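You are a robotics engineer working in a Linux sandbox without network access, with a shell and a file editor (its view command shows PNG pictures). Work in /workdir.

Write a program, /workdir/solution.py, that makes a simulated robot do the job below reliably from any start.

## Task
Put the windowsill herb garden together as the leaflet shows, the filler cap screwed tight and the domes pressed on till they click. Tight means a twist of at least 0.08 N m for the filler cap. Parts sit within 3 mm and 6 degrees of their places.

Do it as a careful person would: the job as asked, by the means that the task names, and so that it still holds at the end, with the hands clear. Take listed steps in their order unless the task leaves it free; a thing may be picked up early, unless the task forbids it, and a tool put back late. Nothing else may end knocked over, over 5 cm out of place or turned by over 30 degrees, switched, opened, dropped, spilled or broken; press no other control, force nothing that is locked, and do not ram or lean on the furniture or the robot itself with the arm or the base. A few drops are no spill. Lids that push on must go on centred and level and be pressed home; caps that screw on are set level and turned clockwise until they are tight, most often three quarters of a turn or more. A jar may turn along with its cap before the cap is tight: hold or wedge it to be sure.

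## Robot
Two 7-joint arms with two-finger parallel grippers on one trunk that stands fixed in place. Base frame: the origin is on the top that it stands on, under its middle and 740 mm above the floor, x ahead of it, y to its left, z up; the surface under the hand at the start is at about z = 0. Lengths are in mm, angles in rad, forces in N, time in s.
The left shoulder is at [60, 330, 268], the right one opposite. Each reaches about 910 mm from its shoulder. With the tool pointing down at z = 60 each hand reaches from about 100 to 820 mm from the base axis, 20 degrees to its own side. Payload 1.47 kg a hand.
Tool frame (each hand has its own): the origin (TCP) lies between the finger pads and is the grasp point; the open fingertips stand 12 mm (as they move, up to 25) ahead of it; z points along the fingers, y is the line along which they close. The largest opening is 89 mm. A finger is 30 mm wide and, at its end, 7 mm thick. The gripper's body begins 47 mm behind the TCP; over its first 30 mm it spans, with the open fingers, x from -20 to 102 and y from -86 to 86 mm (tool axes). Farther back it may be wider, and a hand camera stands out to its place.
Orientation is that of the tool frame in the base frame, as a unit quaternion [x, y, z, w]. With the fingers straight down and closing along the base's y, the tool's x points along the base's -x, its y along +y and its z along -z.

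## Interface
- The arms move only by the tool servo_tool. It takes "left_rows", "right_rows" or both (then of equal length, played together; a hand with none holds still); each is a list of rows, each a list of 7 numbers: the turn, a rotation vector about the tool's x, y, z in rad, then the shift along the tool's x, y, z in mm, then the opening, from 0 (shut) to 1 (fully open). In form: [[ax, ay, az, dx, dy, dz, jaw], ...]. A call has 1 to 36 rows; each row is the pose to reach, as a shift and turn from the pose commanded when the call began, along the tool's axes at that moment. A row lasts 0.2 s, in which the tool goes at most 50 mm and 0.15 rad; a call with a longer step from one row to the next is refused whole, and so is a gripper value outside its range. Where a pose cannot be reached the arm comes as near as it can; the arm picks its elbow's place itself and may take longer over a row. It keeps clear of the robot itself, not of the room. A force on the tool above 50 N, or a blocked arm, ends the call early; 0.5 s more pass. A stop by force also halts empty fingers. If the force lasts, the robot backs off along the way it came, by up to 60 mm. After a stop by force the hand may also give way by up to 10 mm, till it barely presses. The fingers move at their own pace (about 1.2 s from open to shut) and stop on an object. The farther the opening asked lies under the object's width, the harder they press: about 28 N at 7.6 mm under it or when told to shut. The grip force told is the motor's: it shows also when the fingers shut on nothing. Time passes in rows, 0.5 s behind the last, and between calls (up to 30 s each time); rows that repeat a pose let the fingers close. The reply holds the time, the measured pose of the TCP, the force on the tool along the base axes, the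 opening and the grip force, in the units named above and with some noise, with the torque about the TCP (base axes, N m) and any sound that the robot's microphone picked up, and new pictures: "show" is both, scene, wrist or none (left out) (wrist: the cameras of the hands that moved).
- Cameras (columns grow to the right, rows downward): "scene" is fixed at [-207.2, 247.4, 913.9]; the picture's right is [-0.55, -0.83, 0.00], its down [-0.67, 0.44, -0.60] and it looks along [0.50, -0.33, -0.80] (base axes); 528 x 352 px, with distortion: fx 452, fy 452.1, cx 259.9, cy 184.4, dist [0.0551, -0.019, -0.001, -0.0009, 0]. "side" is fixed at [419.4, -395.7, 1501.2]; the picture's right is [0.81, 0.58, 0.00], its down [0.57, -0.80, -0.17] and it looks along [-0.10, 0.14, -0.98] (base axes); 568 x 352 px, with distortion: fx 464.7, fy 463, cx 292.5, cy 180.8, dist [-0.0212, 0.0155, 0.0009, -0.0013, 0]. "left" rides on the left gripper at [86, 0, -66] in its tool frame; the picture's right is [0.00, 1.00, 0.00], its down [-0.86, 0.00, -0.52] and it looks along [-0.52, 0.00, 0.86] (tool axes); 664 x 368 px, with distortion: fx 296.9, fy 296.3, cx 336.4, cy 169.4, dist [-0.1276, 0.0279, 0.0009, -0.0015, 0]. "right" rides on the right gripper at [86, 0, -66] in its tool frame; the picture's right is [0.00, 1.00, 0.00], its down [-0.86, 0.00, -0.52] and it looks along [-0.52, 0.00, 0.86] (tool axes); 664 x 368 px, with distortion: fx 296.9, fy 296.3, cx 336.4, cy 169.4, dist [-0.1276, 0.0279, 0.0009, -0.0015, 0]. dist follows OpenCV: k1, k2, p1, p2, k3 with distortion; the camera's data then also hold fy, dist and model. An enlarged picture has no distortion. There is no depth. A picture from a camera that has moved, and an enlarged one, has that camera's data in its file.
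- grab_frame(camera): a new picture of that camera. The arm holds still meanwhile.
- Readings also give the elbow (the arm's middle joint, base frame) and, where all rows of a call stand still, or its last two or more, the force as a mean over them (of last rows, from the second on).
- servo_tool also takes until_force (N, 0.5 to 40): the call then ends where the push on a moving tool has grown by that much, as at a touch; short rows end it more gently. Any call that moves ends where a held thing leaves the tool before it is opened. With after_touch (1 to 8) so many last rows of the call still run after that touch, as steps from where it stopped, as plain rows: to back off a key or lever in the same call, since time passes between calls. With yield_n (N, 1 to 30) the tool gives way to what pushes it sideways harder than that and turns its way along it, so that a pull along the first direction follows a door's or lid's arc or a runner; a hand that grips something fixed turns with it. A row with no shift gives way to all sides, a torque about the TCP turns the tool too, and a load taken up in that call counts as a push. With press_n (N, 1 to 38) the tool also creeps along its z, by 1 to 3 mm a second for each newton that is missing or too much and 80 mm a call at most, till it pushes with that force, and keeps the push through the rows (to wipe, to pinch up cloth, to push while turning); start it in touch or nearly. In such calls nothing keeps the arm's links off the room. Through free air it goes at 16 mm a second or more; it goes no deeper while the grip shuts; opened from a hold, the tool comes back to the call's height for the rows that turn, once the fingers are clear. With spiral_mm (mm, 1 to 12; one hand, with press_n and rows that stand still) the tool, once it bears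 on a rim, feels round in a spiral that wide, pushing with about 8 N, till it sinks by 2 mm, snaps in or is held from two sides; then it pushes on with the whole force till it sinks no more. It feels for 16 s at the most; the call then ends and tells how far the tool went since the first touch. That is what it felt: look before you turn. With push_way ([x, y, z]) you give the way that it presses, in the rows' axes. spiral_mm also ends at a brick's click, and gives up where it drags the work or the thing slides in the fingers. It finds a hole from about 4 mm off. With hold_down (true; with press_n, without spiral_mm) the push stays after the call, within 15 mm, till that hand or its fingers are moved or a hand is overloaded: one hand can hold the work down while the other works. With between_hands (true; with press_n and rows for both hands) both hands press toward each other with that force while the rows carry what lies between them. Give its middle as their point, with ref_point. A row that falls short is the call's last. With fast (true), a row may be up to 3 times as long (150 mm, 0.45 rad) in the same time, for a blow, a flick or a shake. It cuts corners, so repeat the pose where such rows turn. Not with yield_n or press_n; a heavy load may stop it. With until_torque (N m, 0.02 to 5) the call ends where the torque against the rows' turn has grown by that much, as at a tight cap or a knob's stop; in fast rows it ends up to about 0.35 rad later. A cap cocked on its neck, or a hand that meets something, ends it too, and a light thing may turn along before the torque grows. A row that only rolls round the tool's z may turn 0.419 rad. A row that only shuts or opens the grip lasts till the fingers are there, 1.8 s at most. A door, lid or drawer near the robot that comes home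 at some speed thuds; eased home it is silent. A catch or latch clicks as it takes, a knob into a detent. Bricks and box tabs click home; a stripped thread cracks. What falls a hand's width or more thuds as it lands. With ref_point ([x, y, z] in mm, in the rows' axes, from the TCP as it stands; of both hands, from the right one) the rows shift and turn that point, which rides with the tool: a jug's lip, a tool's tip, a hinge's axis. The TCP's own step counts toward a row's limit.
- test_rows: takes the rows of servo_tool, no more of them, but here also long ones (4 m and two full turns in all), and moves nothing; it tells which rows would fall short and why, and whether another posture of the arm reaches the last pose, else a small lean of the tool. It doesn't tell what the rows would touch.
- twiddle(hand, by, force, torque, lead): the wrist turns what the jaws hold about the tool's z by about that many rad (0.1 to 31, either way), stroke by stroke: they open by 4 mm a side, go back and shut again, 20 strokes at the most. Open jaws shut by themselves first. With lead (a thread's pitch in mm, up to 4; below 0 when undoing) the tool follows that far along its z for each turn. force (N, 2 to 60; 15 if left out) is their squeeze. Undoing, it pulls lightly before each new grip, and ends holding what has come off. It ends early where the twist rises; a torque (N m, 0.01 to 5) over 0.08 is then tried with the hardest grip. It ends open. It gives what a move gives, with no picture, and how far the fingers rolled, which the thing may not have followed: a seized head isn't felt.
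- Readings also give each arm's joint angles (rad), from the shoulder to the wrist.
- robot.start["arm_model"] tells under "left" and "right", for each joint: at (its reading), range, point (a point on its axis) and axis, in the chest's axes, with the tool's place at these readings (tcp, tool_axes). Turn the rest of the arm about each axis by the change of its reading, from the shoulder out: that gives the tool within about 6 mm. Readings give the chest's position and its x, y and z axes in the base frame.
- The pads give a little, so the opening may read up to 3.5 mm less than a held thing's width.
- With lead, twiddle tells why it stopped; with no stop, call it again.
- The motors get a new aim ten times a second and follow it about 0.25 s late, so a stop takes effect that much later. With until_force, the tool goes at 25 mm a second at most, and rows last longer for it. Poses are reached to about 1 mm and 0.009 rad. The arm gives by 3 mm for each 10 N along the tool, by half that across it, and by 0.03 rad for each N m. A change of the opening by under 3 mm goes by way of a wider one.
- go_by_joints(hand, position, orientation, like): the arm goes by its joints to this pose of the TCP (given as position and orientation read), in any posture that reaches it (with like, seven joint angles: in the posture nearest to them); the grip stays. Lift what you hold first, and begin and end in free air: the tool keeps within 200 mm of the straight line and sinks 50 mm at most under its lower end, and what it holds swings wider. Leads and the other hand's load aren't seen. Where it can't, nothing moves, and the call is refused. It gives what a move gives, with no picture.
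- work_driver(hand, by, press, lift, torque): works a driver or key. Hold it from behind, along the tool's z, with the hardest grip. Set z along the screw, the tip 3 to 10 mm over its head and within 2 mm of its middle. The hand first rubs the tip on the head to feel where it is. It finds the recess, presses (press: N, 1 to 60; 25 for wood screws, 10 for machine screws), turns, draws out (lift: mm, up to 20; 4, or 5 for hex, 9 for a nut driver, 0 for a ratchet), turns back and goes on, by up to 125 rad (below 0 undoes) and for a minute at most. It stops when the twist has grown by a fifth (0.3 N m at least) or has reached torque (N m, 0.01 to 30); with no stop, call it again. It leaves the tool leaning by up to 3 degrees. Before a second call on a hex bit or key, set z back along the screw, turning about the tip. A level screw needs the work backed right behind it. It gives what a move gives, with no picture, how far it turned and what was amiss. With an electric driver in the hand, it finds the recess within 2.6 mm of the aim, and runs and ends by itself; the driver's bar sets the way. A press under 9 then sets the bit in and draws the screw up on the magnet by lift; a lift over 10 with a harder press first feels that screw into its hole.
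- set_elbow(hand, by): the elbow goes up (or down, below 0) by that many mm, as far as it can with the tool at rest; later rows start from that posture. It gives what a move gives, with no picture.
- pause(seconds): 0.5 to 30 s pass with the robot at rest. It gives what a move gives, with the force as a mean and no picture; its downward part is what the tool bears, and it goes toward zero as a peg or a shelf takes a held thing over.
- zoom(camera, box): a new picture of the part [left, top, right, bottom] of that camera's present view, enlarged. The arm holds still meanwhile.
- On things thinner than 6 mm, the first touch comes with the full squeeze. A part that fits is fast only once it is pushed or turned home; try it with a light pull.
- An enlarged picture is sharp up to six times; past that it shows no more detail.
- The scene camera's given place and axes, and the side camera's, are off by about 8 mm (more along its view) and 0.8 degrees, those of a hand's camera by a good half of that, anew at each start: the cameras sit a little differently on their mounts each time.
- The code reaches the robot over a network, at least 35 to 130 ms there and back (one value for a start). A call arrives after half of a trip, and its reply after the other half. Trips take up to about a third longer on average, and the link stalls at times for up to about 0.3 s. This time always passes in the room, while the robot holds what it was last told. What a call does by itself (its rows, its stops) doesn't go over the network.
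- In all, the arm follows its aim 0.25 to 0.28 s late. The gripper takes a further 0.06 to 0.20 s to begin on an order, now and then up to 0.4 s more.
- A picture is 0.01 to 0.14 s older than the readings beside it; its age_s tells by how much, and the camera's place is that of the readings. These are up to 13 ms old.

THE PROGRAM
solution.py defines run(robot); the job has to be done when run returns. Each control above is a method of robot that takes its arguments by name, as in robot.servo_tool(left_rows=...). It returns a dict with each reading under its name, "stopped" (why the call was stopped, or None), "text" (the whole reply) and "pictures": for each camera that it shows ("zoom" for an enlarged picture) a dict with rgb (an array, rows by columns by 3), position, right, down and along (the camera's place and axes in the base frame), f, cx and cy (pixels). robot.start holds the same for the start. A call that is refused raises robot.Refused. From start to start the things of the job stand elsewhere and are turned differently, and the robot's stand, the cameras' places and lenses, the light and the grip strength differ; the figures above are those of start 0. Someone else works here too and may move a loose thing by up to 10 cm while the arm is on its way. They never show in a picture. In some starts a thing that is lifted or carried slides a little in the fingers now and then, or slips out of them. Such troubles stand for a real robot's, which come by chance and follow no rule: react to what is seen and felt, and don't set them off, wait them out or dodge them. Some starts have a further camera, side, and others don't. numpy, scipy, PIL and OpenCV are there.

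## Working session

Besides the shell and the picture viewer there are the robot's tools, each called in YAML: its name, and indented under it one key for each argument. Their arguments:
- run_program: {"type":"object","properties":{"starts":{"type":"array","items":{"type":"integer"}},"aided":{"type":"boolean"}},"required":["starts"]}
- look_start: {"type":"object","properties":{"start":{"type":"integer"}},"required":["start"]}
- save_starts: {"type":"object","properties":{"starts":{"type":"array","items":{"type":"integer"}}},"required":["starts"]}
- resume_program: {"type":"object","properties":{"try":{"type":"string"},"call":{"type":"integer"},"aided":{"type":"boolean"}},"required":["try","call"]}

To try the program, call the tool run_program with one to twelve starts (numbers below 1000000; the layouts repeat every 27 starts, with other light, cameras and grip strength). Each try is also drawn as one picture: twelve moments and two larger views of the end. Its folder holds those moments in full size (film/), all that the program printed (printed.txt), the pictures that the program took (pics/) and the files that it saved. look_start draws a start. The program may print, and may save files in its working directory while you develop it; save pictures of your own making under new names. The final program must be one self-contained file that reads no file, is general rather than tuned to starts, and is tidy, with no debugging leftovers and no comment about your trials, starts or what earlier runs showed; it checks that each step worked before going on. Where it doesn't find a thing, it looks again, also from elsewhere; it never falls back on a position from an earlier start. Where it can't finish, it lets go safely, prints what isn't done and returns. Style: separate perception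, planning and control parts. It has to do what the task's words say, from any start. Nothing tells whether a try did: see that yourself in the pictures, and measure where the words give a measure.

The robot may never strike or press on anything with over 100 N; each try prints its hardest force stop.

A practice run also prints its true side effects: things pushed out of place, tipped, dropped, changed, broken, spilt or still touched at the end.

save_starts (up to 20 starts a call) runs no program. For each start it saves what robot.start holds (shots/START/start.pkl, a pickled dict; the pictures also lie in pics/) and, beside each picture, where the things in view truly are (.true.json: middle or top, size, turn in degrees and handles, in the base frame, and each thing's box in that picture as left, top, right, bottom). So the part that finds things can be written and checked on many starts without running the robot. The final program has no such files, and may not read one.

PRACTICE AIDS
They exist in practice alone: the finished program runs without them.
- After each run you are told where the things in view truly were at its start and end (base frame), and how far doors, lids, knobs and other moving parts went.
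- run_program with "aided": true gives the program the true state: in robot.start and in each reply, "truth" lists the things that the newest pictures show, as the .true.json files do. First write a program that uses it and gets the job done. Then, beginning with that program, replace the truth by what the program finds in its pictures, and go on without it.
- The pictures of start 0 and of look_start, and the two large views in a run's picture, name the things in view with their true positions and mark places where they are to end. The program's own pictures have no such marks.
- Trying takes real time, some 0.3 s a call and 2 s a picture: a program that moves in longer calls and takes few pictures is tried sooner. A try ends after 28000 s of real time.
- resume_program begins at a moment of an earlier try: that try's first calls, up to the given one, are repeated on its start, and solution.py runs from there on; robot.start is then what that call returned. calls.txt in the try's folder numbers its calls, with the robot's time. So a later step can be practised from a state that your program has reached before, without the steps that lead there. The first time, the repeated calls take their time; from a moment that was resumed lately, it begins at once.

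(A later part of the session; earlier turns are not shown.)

```bash
cd /workdir && ls && ls src tools tmp runs && wc -l src/*.py
```

```text
build.py
pics
runs
shots
solution.py
src
start0
tmp
tools
runs:
002_start0
003_start0
004_start0
005_start0
006_start0
007_start0
008_start1
008_start2
008_start3
008_start7
009_start1
009_start10
009_start12
009_start17
009_start18
009_start3
009_start7
009_start9
010_start0
010_start19
010_start5

src:
a_head.py
b_kit.py
c_camera.py
e_arm.py
f_planner.py
g_control.py
h_job.py

tmp:
P2.pkl
a.png
an.py
an2.py
an3.py
b.png
dev_aided.py
dev_probe.py
dev_survey.py
f1.txt
f2.txt
feas.py
m1.py
m2.py
ov.py

tools:
__pycache__
ex.py
lay.py
map.py
meas.py
mont.py
rec.py
sol.py
truth.py
  101 src/a_head.py
   89 src/b_kit.py
   13 src/c_camera.py
  139 src/e_arm.py
  359 src/f_planner.py
   84 src/g_control.py
  180 src/h_job.py
  965 total
```

```bash
cd /workdir && cat src/a_head.py src/b_kit.py src/c_camera.py
```

```text
"""Puts the windowsill herb garden together with two arms and their hand cameras.

The file has five parts: geometry, the kit, perception, planning and control.
Lengths are in mm and angles in rad; a pose is a 4 x 4 matrix in the base frame.
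"""
import copy
from dataclasses import dataclass, field

import cv2
import numpy as np
from scipy import ndimage
from scipy.spatial.transform import Rotation

HANDS = ("left", "right")


class Setback(Exception):
    """A step didn't work; the part in question is looked for and tried again."""


# ======================================================================================
# Geometry
# ======================================================================================

def wrap(angle):
    return (angle + np.pi) % (2 * np.pi) - np.pi


def unit(v):
    return v / np.maximum(np.linalg.norm(v, axis=-1, keepdims=True), 1e-9)


def _axis_turn(angle, i, j):
    angle = np.asarray(angle, float)
    m = np.broadcast_to(np.eye(3), angle.shape + (3, 3)).copy()
    m[..., i, i] = m[..., j, j] = np.cos(angle)
    m[..., j, i] = np.sin(angle)
    m[..., i, j] = -np.sin(angle)
    return m


def rot_y(angle):
    return _axis_turn(angle, 2, 0)


def rot_z(angle):
    return _axis_turn(angle, 0, 1)


def make_pose(point=(0, 0, 0), turn=np.eye(3)):
    pose = np.eye(4)
    pose[:3, :3], pose[:3, 3] = turn, point
    return pose


def flat_pose(x, y, z=0.0, yaw=0.0):
    return make_pose((x, y, z), rot_z(yaw))


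def twist_pose(twist):
    """The pose for a rotation vector followed by a shift, six numbers in all."""
    return make_pose(twist[3:], Rotation.from_rotvec(twist[:3]).as_matrix())


def twist_of(pose):
    return np.r_[Rotation.from_matrix(pose[:3, :3]).as_rotvec(), pose[:3, 3]]


def tool_pose(point, heading, lean=0.0):
    """Fingers down, the camera on the side `heading`, the fingers leaning toward that side."""
    return make_pose(point, rot_z(heading) @ np.diag([1.0, -1.0, -1.0]) @ rot_y(lean))


def inverse(pose):
    return make_pose(-pose[:3, :3].T @ pose[:3, 3], pose[:3, :3].T)


def apply(pose, points):
    return np.asarray(points, float) @ pose[:3, :3].T + pose[:3, 3]


def raised(pose, height):
    return make_pose((0, 0, height)) @ pose


def backed(pose, way):
    """A tool pose drawn back along its fingers."""
    return pose @ make_pose((0, 0, -way))


def yaw_of(pose):
    return float(np.arctan2(pose[1, 0], pose[0, 0]))


def tilt_of(pose):
    return float(np.arccos(np.clip(pose[2, 2], -1, 1)))


def distance(a, b):
    """The level distance between two poses."""
    return float(np.linalg.norm(a[:2, 3] - b[:2, 3]))


# ======================================================================================
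# The kit
# ======================================================================================

@dataclass(frozen=True)
class Solid:
    """An upright block or drum in its thing's frame, whose origin is at the thing's foot."""
    x: float
    y: float
    half_x: float
    half_y: float
    low: float
    high: float
    round: bool


def block(length, width, low, high, x=0.0, y=0.0):
    return Solid(x, y, length / 2, width / 2, low, high, False)


def drum(radius, low, high, x=0.0):
    return Solid(x, 0.0, radius, radius, low, high, True)


@dataclass(frozen=True)
class Grip:
    """Where the TCP goes in the part's frame, the part's width there and the sides the camera may take."""
    point: tuple
    width: float
    opening: float
    headings: tuple = (0.0,)


@dataclass(frozen=True, eq=False)
class Kind:
    name: str
    solids: tuple
    grip: Grip = None
    turns: int = 1      # in how many turns about its upright axis it looks alike; 0 for any

    @property
    def height(self):
        return max(solid.high for solid in self.solids)


@dataclass(eq=False)
class Thing:
    kind: Kind
    pose: np.ndarray
    seat: np.ndarray = None     # once it is put in: its pose in the tank's frame


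POT_HOLES = (16.0, -46.0, -108.0)
GAUGE_HOLE, NECK, SOCKET = 62.0, 115.0, 64.0
HOLDER_HOLE = 35.0
ACROSS = (np.pi / 2, -np.pi / 2)

TANK = Kind("tank", (block(300, 100, 0, 60), block(29, 29, 0, 60, y=SOCKET)))
HOLDER = Kind("holder", (block(130, 60, 0, 33),), turns=2)
DECK = Kind("deck", (block(291, 91, 0, 8), drum(15, 8, 20, x=NECK)),
            Grip((-15, 0, 25.5), 19.6, 55, ACROSS))
CAP = Kind("filler cap", (drum(19.4, 0, 16),), Grip((0, 0, 27.5), 38.6, 58), turns=0)
GAUGE = Kind("water gauge", (drum(5.5, 0, 46), drum(9, 46, 81)), Grip((0, 0, 84), 17.8, 38), turns=0)
BASKET = Kind("basket", (drum(17, 0, 34), drum(25.4, 34, 43), drum(21, 43, 49)),
              Grip((0, 0, 57.5), 50.8, 68), turns=0)
PLUG = Kind("plug", (drum(17, 0, 53), drum(8, 53, 66)), Grip((0, 0, 69), 33.6, 52), turns=0)
DOME = Kind("dome", (drum(25, 0, 37),), Grip((0, 0, 30), 50.0, 68), turns=0)
POST = Kind("lamp post", (block(14, 14, 0, 170),), Grip((0, 0, 165), 14.1, 36), turns=4)
BAR = Kind("lamp bar", (block(260, 36, 0, 14), block(22, 34, 2, 12, y=35), block(24, 24, 0, 26, y=SOCKET)),
           Grip((0, SOCKET, 29), 24.2, 46, ACROSS))

KIT = {TANK: 1, HOLDER: 1, DECK: 1, CAP: 1, GAUGE: 1, BASKET: 3, PLUG: 3, DOME: 3, POST: 1, BAR: 1}


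@dataclass(frozen=True, eq=False)
class Step:
    """A part, its pose in the tank's frame, and how far above that it first meets the others."""
    kind: Kind
    seat: np.ndarray
    depth: float


STEPS = ([Step(DECK, flat_pose(0, 0, 52), 8), Step(CAP, flat_pose(NECK, 0, 60), 12),
          Step(GAUGE, flat_pose(GAUGE_HOLE, 0, 14), 46)]
         + [Step(kind, flat_pose(x, 0, z), depth)
            for kind, z, depth in ((BASKET, 26, 34), (PLUG, 29, 46), (DOME, 70, 6)) for x in POT_HOLES]
         + [Step(POST, flat_pose(0, SOCKET, 25), 35), Step(BAR, flat_pose(0, 0, 173), 22)])


# ======================================================================================
# Perception: pictures
# ======================================================================================

CAMERA_TILT = 0.5435
CAMERA_IN_TOOL = make_pose((86.5, 0, -67.1), rot_y(-CAMERA_TILT) @ rot_z(np.pi / 2))


class Picture:
    def __init__(self, hand, data, gap):
        self.hand, self.gap = hand, gap
```

```bash
cd /workdir && cat src/e_arm.py src/g_control.py
```

```text
# ======================================================================================
# Planning: the arm
# ======================================================================================

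SHOULDER = {"left": np.array([60.0, 330.0, 268.0]), "right": np.array([60.0, -330.0, 268.0])}
JOINT_SIGN = {"left": np.array([-1, 1, -1, 1, -1, 1, -1]), "right": np.ones(7)}
JOINT_LOW = np.array([-3.054, -2.024, -3.054, -0.052, -3.054, -1.658, -3.054])
JOINT_HIGH = np.array([3.054, 2.059, 3.054, 3.159, 3.054, 3.106, 3.054])
UPPER_ARM = np.array([52.5, 0.0, 293.0])
FOREARM = np.array([-77.5, 0.0, 342.5])
WRIST_TO_TOOL = np.array([-76.0, 0.0, 246.8])

# Balls (x, y, z, radius) that cover the links, each in its link's frame.
UPPER_ARM_BALLS = np.array([[0, 0, 0, 85], [0, 0, 80, 72], [0, 0, 160, 55], [15, 0, 230, 68],
                            [52, 0, 293, 85]], float)
FOREARM_BALLS = np.array([[-60, 0, 65, 68], [-77, 0, 140, 50], [-77, 0, 210, 55], [-77, 0, 280, 65],
                          [-77, 0, 342, 70]], float)
COLUMN_BALLS = np.array([[0, 0, z, 48] for z in range(-250, -70, 30)] + [[0, 0, -50, 60]], float)
CAMERA_POLE_BALLS = np.array([[0, 0, 20, 52], [0, 0, 55, 52], [0, 0, 95, 55], [-45, 0, 95, 45]]
                             + [[-0.26 * (z - 100), 0, z, 30] for z in range(130, 900, 40)], float)


def link_frames(hand, q):
    """For joint angles (..., 7): the turns of the seven links, the elbow, the wrist and the TCP."""
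    q = np.asarray(q) * JOINT_SIGN[hand]
    turns = [rot_z(q[..., 0])]
    for joint in range(1, 7):
        turns.append(turns[-1] @ (rot_y if joint % 2 else rot_z)(q[..., joint]))
    turns[6] = turns[6] @ rot_z(np.pi)
    elbow = SHOULDER[hand] + turns[2] @ UPPER_ARM
    wrist = elbow + turns[3] @ FOREARM
    return turns, elbow, wrist, wrist + turns[5] @ WRIST_TO_TOOL


def forward(hand, q):
    turns, _, _, point = link_frames(hand, q)
    return make_pose(point, turns[6])


def postures(hand, pose, count=81):
    """All postures that reach a pose, sampled over the last joint's angle."""
    q7 = np.linspace(-3.0, 3.0, count)
    link6 = pose[:3, :3] @ rot_z(-q7 - np.pi)
    span = pose[:3, 3] - link6 @ WRIST_TO_TOOL - SHOULDER[hand]
    a, b = np.linalg.norm(UPPER_ARM), np.linalg.norm(FOREARM)
    found = []
    with np.errstate(invalid="ignore"):
        q4 = (np.arccos(((span ** 2).sum(1) - a * a - b * b) / (2 * a * b))
              + np.arccos(UPPER_ARM @ FOREARM / (a * b)))
        span4 = rot_y(-q4) @ UPPER_ARM + FOREARM
        span6 = np.einsum("nji,nj->ni", link6, span)
        bend = np.arccos(span4[:, 2] / np.hypot(span6[:, 0], span6[:, 2]))
        for side in (1, -1):
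            q6 = wrap(side * bend - np.arctan2(span6[:, 0], span6[:, 2]))
            span5 = np.einsum("nij,nj->ni", rot_y(q6), span6)
            q5 = wrap(np.arctan2(span4[:, 1], span4[:, 0]) - np.arctan2(span5[:, 1], span5[:, 0]))
            link3 = link6 @ rot_y(-q6) @ rot_z(-q5) @ rot_y(-q4)
            q1 = np.arctan2(link3[:, 1, 2], link3[:, 0, 2])
            q2 = np.arccos(np.clip(link3[:, 2, 2], -1, 1))
            q3 = np.arctan2(link3[:, 2, 1], -link3[:, 2, 0])
            found.append(np.c_[q1, q2, q3, q4, q5, q6, q7])
            found.append(np.c_[wrap(q1 + np.pi), -q2, wrap(q3 + np.pi), q4, q5, q6, q7])
        q = np.vstack(found) * JOINT_SIGN[hand]
        return q[joint_room(q) > 0]


def joint_room(q):
    return np.minimum(q - JOINT_LOW, JOINT_HIGH - q).min(-1)


def track(hand, q, goal):
    """The postures on a straight way to a pose with the least joint motion; None if out of reach."""
    start = forward(hand, q)
    whole = twist_of(inverse(start) @ goal)
    steps = int(max(np.linalg.norm(whole[3:]) / 25, np.linalg.norm(whole[:3]) / 0.2)) + 1
    way = [np.array(q, float)]
    for step in range(1, steps + 1):
        aim, q = start @ twist_pose(whole * step / steps), way[-1].copy()
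        for _ in range(6):
            turns, elbow, wrist, point = link_frames(hand, q)
            error = np.r_[Rotation.from_matrix(aim[:3, :3] @ turns[6].T).as_rotvec(),
                          (aim[:3, 3] - point) / 300]
            if np.abs(error).max() < 5e-4:
                break
            axes = np.array([turn[:, 2 - joint % 2] for joint, turn in enumerate(turns)])
            pivots = np.array([SHOULDER[hand]] * 3 + [elbow, wrist, wrist, point])
            jacobian = np.c_[axes, np.cross(axes, point - pivots) / 300].T * JOINT_SIGN[hand]
            pinned = np.minimum(q - JOINT_LOW, JOINT_HIGH - q) < 0.021
            jacobian[:, pinned] *= 0.1
            move = jacobian.T @ np.linalg.solve(jacobian @ jacobian.T + 1e-5 * np.eye(6), error)
            q = np.clip(q + np.where(pinned, 0.1, 1) * move, JOINT_LOW + 0.02, JOINT_HIGH - 0.02)
        else:
            return None
        if np.abs(q - way[-1]).max() > 0.6:
            return None
        way.append(q)
    return np.array(way)


def fingertip(gap):
    """How far the fingertips stand ahead of the TCP at this opening."""
    return float(np.sqrt(55.0 ** 2 - (gap / 2 - 9.0) ** 2) - 30.0)


def hand_balls(gap):
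    """Balls that cover the gripper, its camera and the wrist, in the tool frame."""
    tip, balls = fingertip(gap), []
    for side in (-1, 1):
        balls += [[x, side * (gap / 2 + 3.5), tip - 4.5, 4.5] for x in (-10, 0, 10)]
        balls += [[x, side * (gap / 2 + 6), tip - back, 7] for x in (-9, 9) for back in (17, 30)]
        balls += [[0, side * (gap / 2 + 14), tip - 47, 17], [0, side * (gap / 2 + 23), tip - 70, 20],
                  [0, side * 30, -105, 39], [0, side * 20, -135, 40]]
    balls += [[86, 0, -70, 24], [62, 0, -100, 13], [0, 0, -175, 50], [0, 0, -220, 48], [0, 0, -260, 52]]
    return np.array(balls, float)


def placed_balls(balls, turn, point):
    """Balls (n, 4) carried by turns (m, 3, 3) and points (m, 3): an array (m, n, 4)."""
    centres = np.einsum("mij,nj->mni", turn, balls[:, :3]) + np.reshape(point, (-1, 1, 3))
    return np.concatenate([centres, np.broadcast_to(balls[:, 3:], centres.shape[:2] + (1,))], -1)


def arm_balls(hand, q, on_tool):
    """The balls of the upper arm, the forearm and the tool for postures (m, 7)."""
    turns, elbow, _, point = link_frames(hand, q)
    return (placed_balls(UPPER_ARM_BALLS, turns[2], SHOULDER[hand]),
            placed_balls(FOREARM_BALLS, turns[3], elbow), placed_balls(on_tool, turns[6], point))


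def column_balls(hand):
    return COLUMN_BALLS + np.r_[SHOULDER[hand], 0]


def ball_gap(a, b):
    """The least gap between two sets of balls, (m, n, 4) and (m or 1, k, 4), for each m."""
    between = np.linalg.norm(a[:, :, None, :3] - b[:, None, :, :3], axis=-1)
    return (between - a[:, :, None, 3] - b[:, None, :, 3]).min((1, 2))


# ======================================================================================
# Control: one hand
# ======================================================================================

MOST_ROWS = 36


class Hand:
    """Moves one arm and keeps its latest readings."""

    def __init__(self, robot, name, room):
        self.robot, self.name, self.room = robot, name, room
        self.opening = OPEN_HAND
        self.load = None    # the part in the fingers; its pose in the tool's frame is in_tool
        self.in_tool = None
        self.read(robot.start)

    def read(self, reply):
        name = self.name
        self.pose = make_pose(reply[name + "_position"], Rotation.from_quat(reply[name + "_orientation"]).as_matrix())
        self.force = np.array(reply[name + "_force"])
        self.torque = np.array(reply[name + "_torque"])
        self.gap = reply[name + "_finger_gap"]
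        self.text = reply.get("text", "")
        self.stopped = reply.get("stopped")
        self.room.joints[name] = np.array(reply[name + "_joint angles"])
        return reply

    def balls(self):
        if self.load is None:
            return hand_balls(self.opening)
        return np.vstack([hand_balls(self.load.kind.grip.width), carried_balls(self.load.kind, self.in_tool)])

    def play(self, twists, **options):
        rows = [[*map(float, twist), self.opening / OPEN_HAND] for twist in twists]
        self.read(self.robot.servo_tool(**{self.name + "_rows": rows}, show="none", **options))

    def move(self, goal, step=40.0, **options):
        """Goes straight to a pose. The rows count from the measured pose, so a repeat corrects the rest."""
        twist = twist_of(inverse(self.pose) @ goal)
        count = int(max(np.linalg.norm(twist[3:]) / step, np.linalg.norm(twist[:3]) / 0.14)) + 1
        count = min(count, MOST_ROWS - 1)
        self.play([twist * min(row / count, 1) for row in range(1, count + 2)], **options)

    def error(self, goal):
        """How far the hand is from a pose, in mm at 100 mm from the TCP."""
        twist = twist_of(inverse(self.pose) @ goal)
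        return max(np.linalg.norm(twist[3:]), 100 * np.linalg.norm(twist[:3]))

    def settle(self, goal, within=0.4, **options):
        for _ in range(4):
            if self.error(goal) > within:
                self.move(goal, **options)
                if self.stopped:
                    break

    def set_opening(self, opening):
        if abs(opening - self.opening) > 0.5:
            self.opening = opening
            self.play([np.zeros(6)])

    def travel(self, goal):
        """Goes to a posture by a free way; False if there is none or the robot doesn't take it."""
        for seed in range(3):
            way = route(self.room, self.name, goal, self.balls(), [self.load], seed)
            if way is None:
                return False
            try:
                for posture in short_legs(self.name, self.room.joints[self.name], way):
                    pose = forward(self.name, posture)
                    self.read(self.robot.go_by_joints(
                        hand=self.name, position=pose[:3, 3].tolist(), like=posture.tolist(),
                        orientation=Rotation.from_matrix(pose[:3, :3]).as_quat().tolist()))
                    if self.stopped:
                        return False
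                return True
            except self.robot.Refused:
                continue
        return False

    def look(self):
        return Picture(self.name, self.robot.grab_frame(camera=self.name)["pictures"][self.name], self.gap)
```

```bash
cd /workdir && cat src/f_planner.py
```

```text
# ======================================================================================
# Planning: the room, the ways through it and the choice of hand and grip
# ======================================================================================

CELL = 6.0
MAP_CORNER = np.array([-180.0, -1080.0])
MAP_SHAPE = (160, 360)
MAP_LEVELS = np.array([25.0, 50, 80, 110, 150, 190, 230, 280])
TRAVEL_GAP = 22.0
HOVER = 110.0
RELEASE = 11.0
SHUT_HAND, OPEN_HAND = 0.0, 89.0


def cell_centres():
    return MAP_CORNER + CELL * np.stack(np.indices(MAP_SHAPE), -1)


def solid_distance(solid, points):
    """From points (..., 3) in the thing's frame to the solid; below 0 inside it."""
    dx, dy = points[..., 0] - solid.x, points[..., 1] - solid.y
    if solid.round:
        beside = np.hypot(dx, dy) - solid.half_x
    else:
        dx, dy = np.abs(dx) - solid.half_x, np.abs(dy) - solid.half_y
        beside = np.hypot(np.maximum(dx, 0), np.maximum(dy, 0)) + np.minimum(np.maximum(dx, dy), 0)
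    above = np.maximum(points[..., 2] - solid.high, solid.low - points[..., 2])
    return np.hypot(np.maximum(beside, 0), np.maximum(above, 0)) + np.minimum(np.maximum(beside, above), 0)


def thing_distance(thing, points):
    local = apply(inverse(thing.pose), points)
    return np.min([solid_distance(solid, local) for solid in thing.kind.solids], 0)


def carried_balls(kind, in_tool):
    """Balls that stand for a part which has this pose in the tool's frame."""
    balls = []
    for solid in kind.solids:
        radius = solid.half_x if solid.round else min(solid.half_x, solid.half_y, 9.0)
        radius = min(radius, max((solid.high - solid.low) / 2, 0.6 * radius))
        spans = ((solid.x, solid.half_x), (solid.y, solid.half_y),
                 ((solid.low + solid.high) / 2, (solid.high - solid.low) / 2))
        axes = [middle + np.linspace(-1, 1, int(half / 14) + 2) * (half - radius) if half > radius + 2
                else [middle] for middle, half in spans]
        centres = apply(in_tool, np.stack(np.meshgrid(*axes), -1).reshape(-1, 3))
        balls.append(np.c_[centres, np.full(len(centres), radius)])
    return np.vstack(balls)


class Room:
    """What the arms have to keep clear of: the kit, all else on the table, the wall and themselves."""

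    def __init__(self):
        self.things = []
        self.wall = 600.0
        self.joints = {}
        self.set_heights(np.full(MAP_SHAPE, 200.0))

    def set_heights(self, heights):
        """Takes a map of how high anything that isn't part of the kit may stand."""
        self.heights = heights
        floors = np.r_[0, MAP_LEVELS[:-1]]
        self._beside = np.stack([ndimage.distance_transform_edt(heights <= floor) * CELL
                                 if (heights > floor).any() else np.full(MAP_SHAPE, 1e3) for floor in floors], -1)

    def at_rest(self):
        """The same room with both arms out of the way."""
        room = copy.copy(self)
        room.joints = {hand: rest_posture(hand) for hand in HANDS}
        return room

    def of_kind(self, kind):
        return [thing for thing in self.things if thing.kind is kind]

    def gap_to_strangers(self, balls):
        cell = np.rint((balls[..., :2] - MAP_CORNER) / CELL).astype(int)
        beside = self._beside[np.clip(cell[..., 0], 0, MAP_SHAPE[0] - 1), np.clip(cell[..., 1], 0, MAP_SHAPE[1] - 1)]
        gap = np.hypot(beside, np.maximum(balls[..., 2:3] - MAP_LEVELS, 0)).min(-1)
        return (np.minimum(gap, self.wall - balls[..., 0]) - balls[..., 3]).min(-1)

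    def gap_to_things(self, balls, but=()):
        gap = np.full(len(balls), 1e3)
        low = (balls[..., 2] - balls[..., 3]).min()
        for thing in self.things:
            if thing not in but and thing.pose[2, 3] + thing.kind.height > low - 50:
                gap = np.minimum(gap, (thing_distance(thing, balls[..., :3]) - balls[..., 3]).min(-1))
        return gap

    def robot_balls(self, hand):
        """The parts of the robot that stand still while this hand moves, without its own column."""
        other = HANDS[1 - HANDS.index(hand)]
        arm = arm_balls(other, self.joints[other][None], hand_balls(OPEN_HAND))
        return np.vstack([CAMERA_POLE_BALLS, column_balls(other)] + [balls[0] for balls in arm])[None]

    def tool_gap(self, hand, tool, but=()):
        """The gap around tool balls (m, n, 4), whatever the arm's posture."""
        robot = np.concatenate([self.robot_balls(hand), column_balls(hand)[None]], 1)
        return np.minimum.reduce([self.gap_to_things(tool, but), self.gap_to_strangers(tool), ball_gap(tool, robot)])

    def link_gap(self, hand, q, on_tool):
        """The gap around the upper arm and the forearm for postures (m, 7)."""
        upper, fore, tool = arm_balls(hand, q, on_tool)
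        links = np.concatenate([upper[:, 2:], fore], 1)
        outer = tool[:, on_tool[:, 2] > -150]
        return np.minimum.reduce([
            self.gap_to_things(links), self.gap_to_strangers(links), ball_gap(links, self.robot_balls(hand)),
            (links[..., 2] - links[..., 3]).min(-1), ball_gap(fore[:, 1:], column_balls(hand)[None]) + 15,
            ball_gap(tool, upper) + 25, ball_gap(outer, fore[:, :4]) + 25])

    def gap(self, hand, q, on_tool, but=()):
        tool = arm_balls(hand, q, on_tool)[2]
        return np.minimum.reduce([self.tool_gap(hand, tool, but), self.link_gap(hand, q, on_tool),
                                  (tool[..., 2] - tool[..., 3]).min(-1)])


def joint_line(a, b, step=0.035):
    return np.linspace(a, b, int(np.abs(b - a).max() / step) + 2)


def route(room, hand, goal, on_tool, but=(), seed=0):
    """Postures that lead to the goal by straight joint moves, the goal last; None if none are found."""
    start = room.joints[hand]
    needed = min(TRAVEL_GAP, room.gap(hand, np.array([start, goal]), on_tool, but).min() - 2)

    def free_part(a, b):
        line = joint_line(a, b)
        blocked = np.flatnonzero(room.gap(hand, line, on_tool, but) < needed)
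        return line if len(blocked) == 0 else line[:blocked[0]]

    def is_free(a, b):
        return len(free_part(a, b)) == len(joint_line(a, b))

    def lifted(q, height):
        way = track(hand, q, raised(forward(hand, q), height))
        return q if way is None else way[-1]

    if is_free(start, goal):
        return [goal]
    for height in (60, 130, 200):
        middle = [lifted((start + goal) / 2, height)]
        for way in (middle, [lifted(start, height), lifted(goal, height)]):
            if all(is_free(a, b) for a, b in zip([start] + way, way + [goal])):
                return way + [goal]
    way = _grow_trees(start, goal, free_part, np.random.default_rng(seed))
    if way is None:
        return None
    short = [0]
    while short[-1] < len(way) - 1:
        short.append(next(i for i in range(len(way) - 1, short[-1], -1)
                          if i == short[-1] + 1 or is_free(way[short[-1]], way[i])))
    return [way[i] for i in short[1:]]


def short_legs(hand, start, way):
    """Splits a way into legs on which the tool stays near its straight line, as the robot demands."""
    legs = []
    for a, b in zip([start] + way, way):
        points = link_frames(hand, np.linspace(a, b, 15))[3]
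        stray = np.linalg.norm(points - np.linspace(points[0], points[-1], 15), axis=1).max()
        if stray > 120 or points[:, 2].min() < min(points[0, 2], points[-1, 2]) - 30:
            legs += short_legs(hand, a, [(a + b) / 2, b])
        else:
            legs.append(b)
    return legs


def _grow_trees(start, goal, free_part, random):
    """Grows trees of free joint moves from both ends until they meet."""
    trees = [[[start]], [[goal]]]

    def extend(tree, aim):
        branch = min(tree, key=lambda way: np.linalg.norm(way[-1] - aim))
        line = free_part(branch[-1], aim)
        reached = len(line) > 0 and np.allclose(line[-1], aim)
        if reached or len(line) > 6:
            tree.append(branch + [aim if reached else line[-4]])
        return reached

    for attempt in range(400):
        aim = start + (goal - start) * random.random() + random.normal(0, 0.3 + attempt / 300, 7)
        one, other = trees[attempt % 2], trees[1 - attempt % 2]
        extend(one, np.clip(aim, JOINT_LOW + 0.1, JOINT_HIGH - 0.1))
        if extend(other, one[-1][-1]):
            return trees[0][-1] + trees[1][-1][-2::-1]
    return None


@dataclass(eq=False)
class Stance:
    """A way for a hand to come straight down to a pose."""
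    hand: str
    pose: np.ndarray
    joints: np.ndarray
    cost: float
    on_tool: np.ndarray
    but: list
    hover: np.ndarray = None    # the posture in which the way down begins
    clear: bool = None


def stances(room, hand, poses, on_tool, but=(), least_gap=1.0):
    """The better postures for each of these tool poses that leave room, the best first."""
    tools = placed_balls(on_tool, np.array(poses)[:, :3, :3], np.array(poses)[:, :3, 3])
    found = []
    for pose, gap in zip(poses, room.tool_gap(hand, tools, but)):
        q = postures(hand, pose) if gap >= least_gap else np.empty((0, 7))
        q = q[joint_room(q) > 0.08]
        if len(q) == 0:
            continue
        link_gap = room.link_gap(hand, q, on_tool)
        elbow = link_frames(hand, q)[1]
        cost = (12 / (gap + 2) + 20 / np.maximum(link_gap, 1) + 0.15 / joint_room(q) - elbow[:, 2] / 300
                + 0.3 * np.abs(q[:, [2, 4]]).sum(1) + 0.05 / np.maximum(np.abs(np.sin(q[:, 5])), 0.02)
                + 0.2 / np.maximum(q[:, 3] - 0.4, 0.02))
        cost[link_gap < 8] = np.inf
        for _ in range(4):
            best = int(np.argmin(cost))
            if np.isfinite(cost[best]):
                found.append(Stance(hand, pose, q[best], float(cost[best]), on_tool, but))
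                cost[np.abs(q - q[best]).max(1) < 1.2] = np.inf
    return sorted(found, key=lambda stance: stance.cost)


def can_come_down(room, stance):
    """Finds the stance's hover posture; False if the way between the two isn't clear."""
    if stance.clear is None:
        hand, way = stance.hand, track(stance.hand, stance.joints, backed(stance.pose, HOVER))
        stance.clear = (way is not None and joint_room(way).min() > 0.04
                        and room.tool_gap(hand, arm_balls(hand, way, stance.on_tool)[2], stance.but).min() > 0.5
                        and room.link_gap(hand, way, stance.on_tool).min() > 6)
        stance.hover = way[-1] if stance.clear else None
    return stance.clear


def like_turns(kind):
    """The turns about its upright axis that leave a part alike."""
    count = kind.turns or 24
    return [flat_pose(0, 0, 0, 2 * np.pi * i / count) for i in range(count)]


def nearest_like(kind, goal, in_tool, tool):
    """The tool pose nearest to `tool` that gives a held part this pose, or one that is alike."""
    between = inverse(goal) @ tool @ in_tool
    yaw = np.arctan2(between[1, 0] - between[0, 1], between[0, 0] + between[1, 1])
    if kind.turns:
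        yaw = np.round(yaw * kind.turns / (2 * np.pi)) * 2 * np.pi / kind.turns
    return goal @ flat_pose(0, 0, 0, yaw) @ inverse(in_tool)


def grip_poses(kind, leans):
    """Tool poses in the part's frame. A leaning finger ends with its lower corner as low as an upright one."""
    tip = fingertip(kind.grip.width)
    return [make_pose(kind.grip.point) @ flat_pose(0, 0, 0, heading) @ tool_pose(
        (-(tip - 6) * np.sin(lean), 0, tip * (np.cos(lean) - 1) + 13 * abs(np.sin(lean))), 0, lean)
        for heading in kind.grip.headings for lean in leans]


@dataclass(eq=False)
class Carry:
    """One hand takes a part and brings it to a goal: its seat, or a free spot on the table."""
    thing: Thing
    pick: Stance
    put: Stance
    goal: np.ndarray
    cost: float


def plan_carry(room, thing, goal, under=(), leans=(0.0,)):
    """The best way to bring a part to a goal on top of the things `under`; None if there is none."""
    kind, at_rest, options = thing.kind, room.at_rest(), []
    turns = like_turns(kind)
    for hand in HANDS:
        for grip in grip_poses(kind, leans):
            picks = stances(at_rest, hand, [thing.pose @ turn @ grip for turn in turns],
                            hand_balls(kind.grip.opening), [thing])
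            puts = picks and stances(at_rest, hand, [goal @ turn @ grip for turn in turns],
                                     hand_balls(kind.grip.width + RELEASE), [thing, *under])
            for pick in picks[:40]:
                reach = 0.15 * np.abs(pick.joints - room.joints[hand]).max()
                options += [Carry(thing, pick, put, goal,
                                  pick.cost + put.cost + reach + 0.4 * np.abs(pick.joints - put.joints).max())
                            for put in puts[:40]]
    options.sort(key=lambda carry: carry.cost)
    return next((carry for carry in options
                 if can_come_down(at_rest, carry.pick) and can_come_down(at_rest, carry.put)), None)


def free_spots(room, thing):
    """Poses on the table with room all round for this part, those between the arms first."""
    yaw = yaw_of(thing.pose)
    spots = np.array([flat_pose(x, y, 0, yaw) for x in range(200, 480, 35) for y in range(-525, 526, 35)])
    balls = placed_balls(carried_balls(thing.kind, np.eye(4)), spots[:, :3, :3], spots[:, :3, 3])
    gap = np.minimum(room.gap_to_things(balls, [thing]), room.gap_to_strangers(balls))
    cost = np.linalg.norm(spots[:, :2, 3] - [320, thing.pose[1, 3] / 3], axis=1) - 5 * np.minimum(gap, 70)
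    return [spots[i] for i in np.argsort(cost) if gap[i] > 25]


def plan_relay(room, thing, goal, under):
    """Brings a part that no upright hand can both take and seat to a spot from which one can."""
    for spot in free_spots(room, thing)[:24:2]:
        stand_in = Thing(thing.kind, spot)
        if plan_carry(room, stand_in, goal, [thing, *under]):
            for leans in ((0.0,), (-0.2, 0.2, -0.4, 0.4), (0.6, 0.8)):
                carry = plan_carry(room, thing, spot, leans=leans)
                if carry:
                    return carry
    return None


def plan_step(room, step):
    """The carry for a step of the leaflet, and whether it ends in the seat."""
    tank = room.of_kind(TANK)[0]
    goal = tank.pose @ step.seat
    under = [thing for thing in room.things if thing is tank or thing.seat is not None and (
        thing.kind in (DECK, POST) or distance(thing.seat, step.seat) < 1)]
    loose = [thing for thing in room.of_kind(step.kind) if thing.seat is None]
    carries = [carry for carry in (plan_carry(room, thing, goal, under) for thing in loose) if carry]
    if carries:
        return min(carries, key=lambda carry: carry.cost), True
    for thing in loose:
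        carry = plan_relay(room, thing, goal, under)
        if carry:
            return carry, False
    raise Setback(f"no way to bring the {step.kind.name} to its seat")


def free_roll(room, hand, on_tool, but, most=1.6):
    """How far the tool can roll back and on from where it stands."""
    q, limits = room.joints[hand], []
    for way in (-1, 1):
        rolls = np.arange(0, most, 0.1)
        line = q + np.outer(rolls, way * JOINT_SIGN[hand] * np.eye(7)[6])
        free = (room.gap(hand, line, on_tool, but) > 3) & (np.abs(line[:, 6]) < JOINT_HIGH[6] - 0.1)
        limits.append(way * rolls[max(np.argmin(np.r_[free, False]) - 1, 0)])
    return limits


def rest_posture(hand):
    """Turned to its own outer side, out of the other arm's way."""
    side = 1 if hand == "left" else -1
    q = postures(hand, tool_pose(SHOULDER[hand] + [40, side * 420, 110], side * 1.48))
    return q[np.argmin(np.abs(q[:, [2, 4, 6]]).sum(1))]


def view_pose(camera_at, heading):
    """The tool pose that puts the camera at this place, looking straight down."""
    turn = tool_pose((0, 0, 0), heading, CAMERA_TILT)[:3, :3]
    return make_pose(np.asarray(camera_at) - turn @ CAMERA_IN_TOOL[:3, 3], turn)


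def survey_poses(hand):
    """Views from above that fan out over this arm's side of the table."""
    side = 1 if hand == "left" else -1
    fan = ((-68, 315), (-35, 430), (0, 350), (45, 420), (92, 315))
    return [view_pose(np.r_[SHOULDER[hand][:2], 0] + rot_z(side * np.radians(angle)) @ [reach, 0, 470],
                      side * np.radians(angle)) for angle, reach in fan]
```

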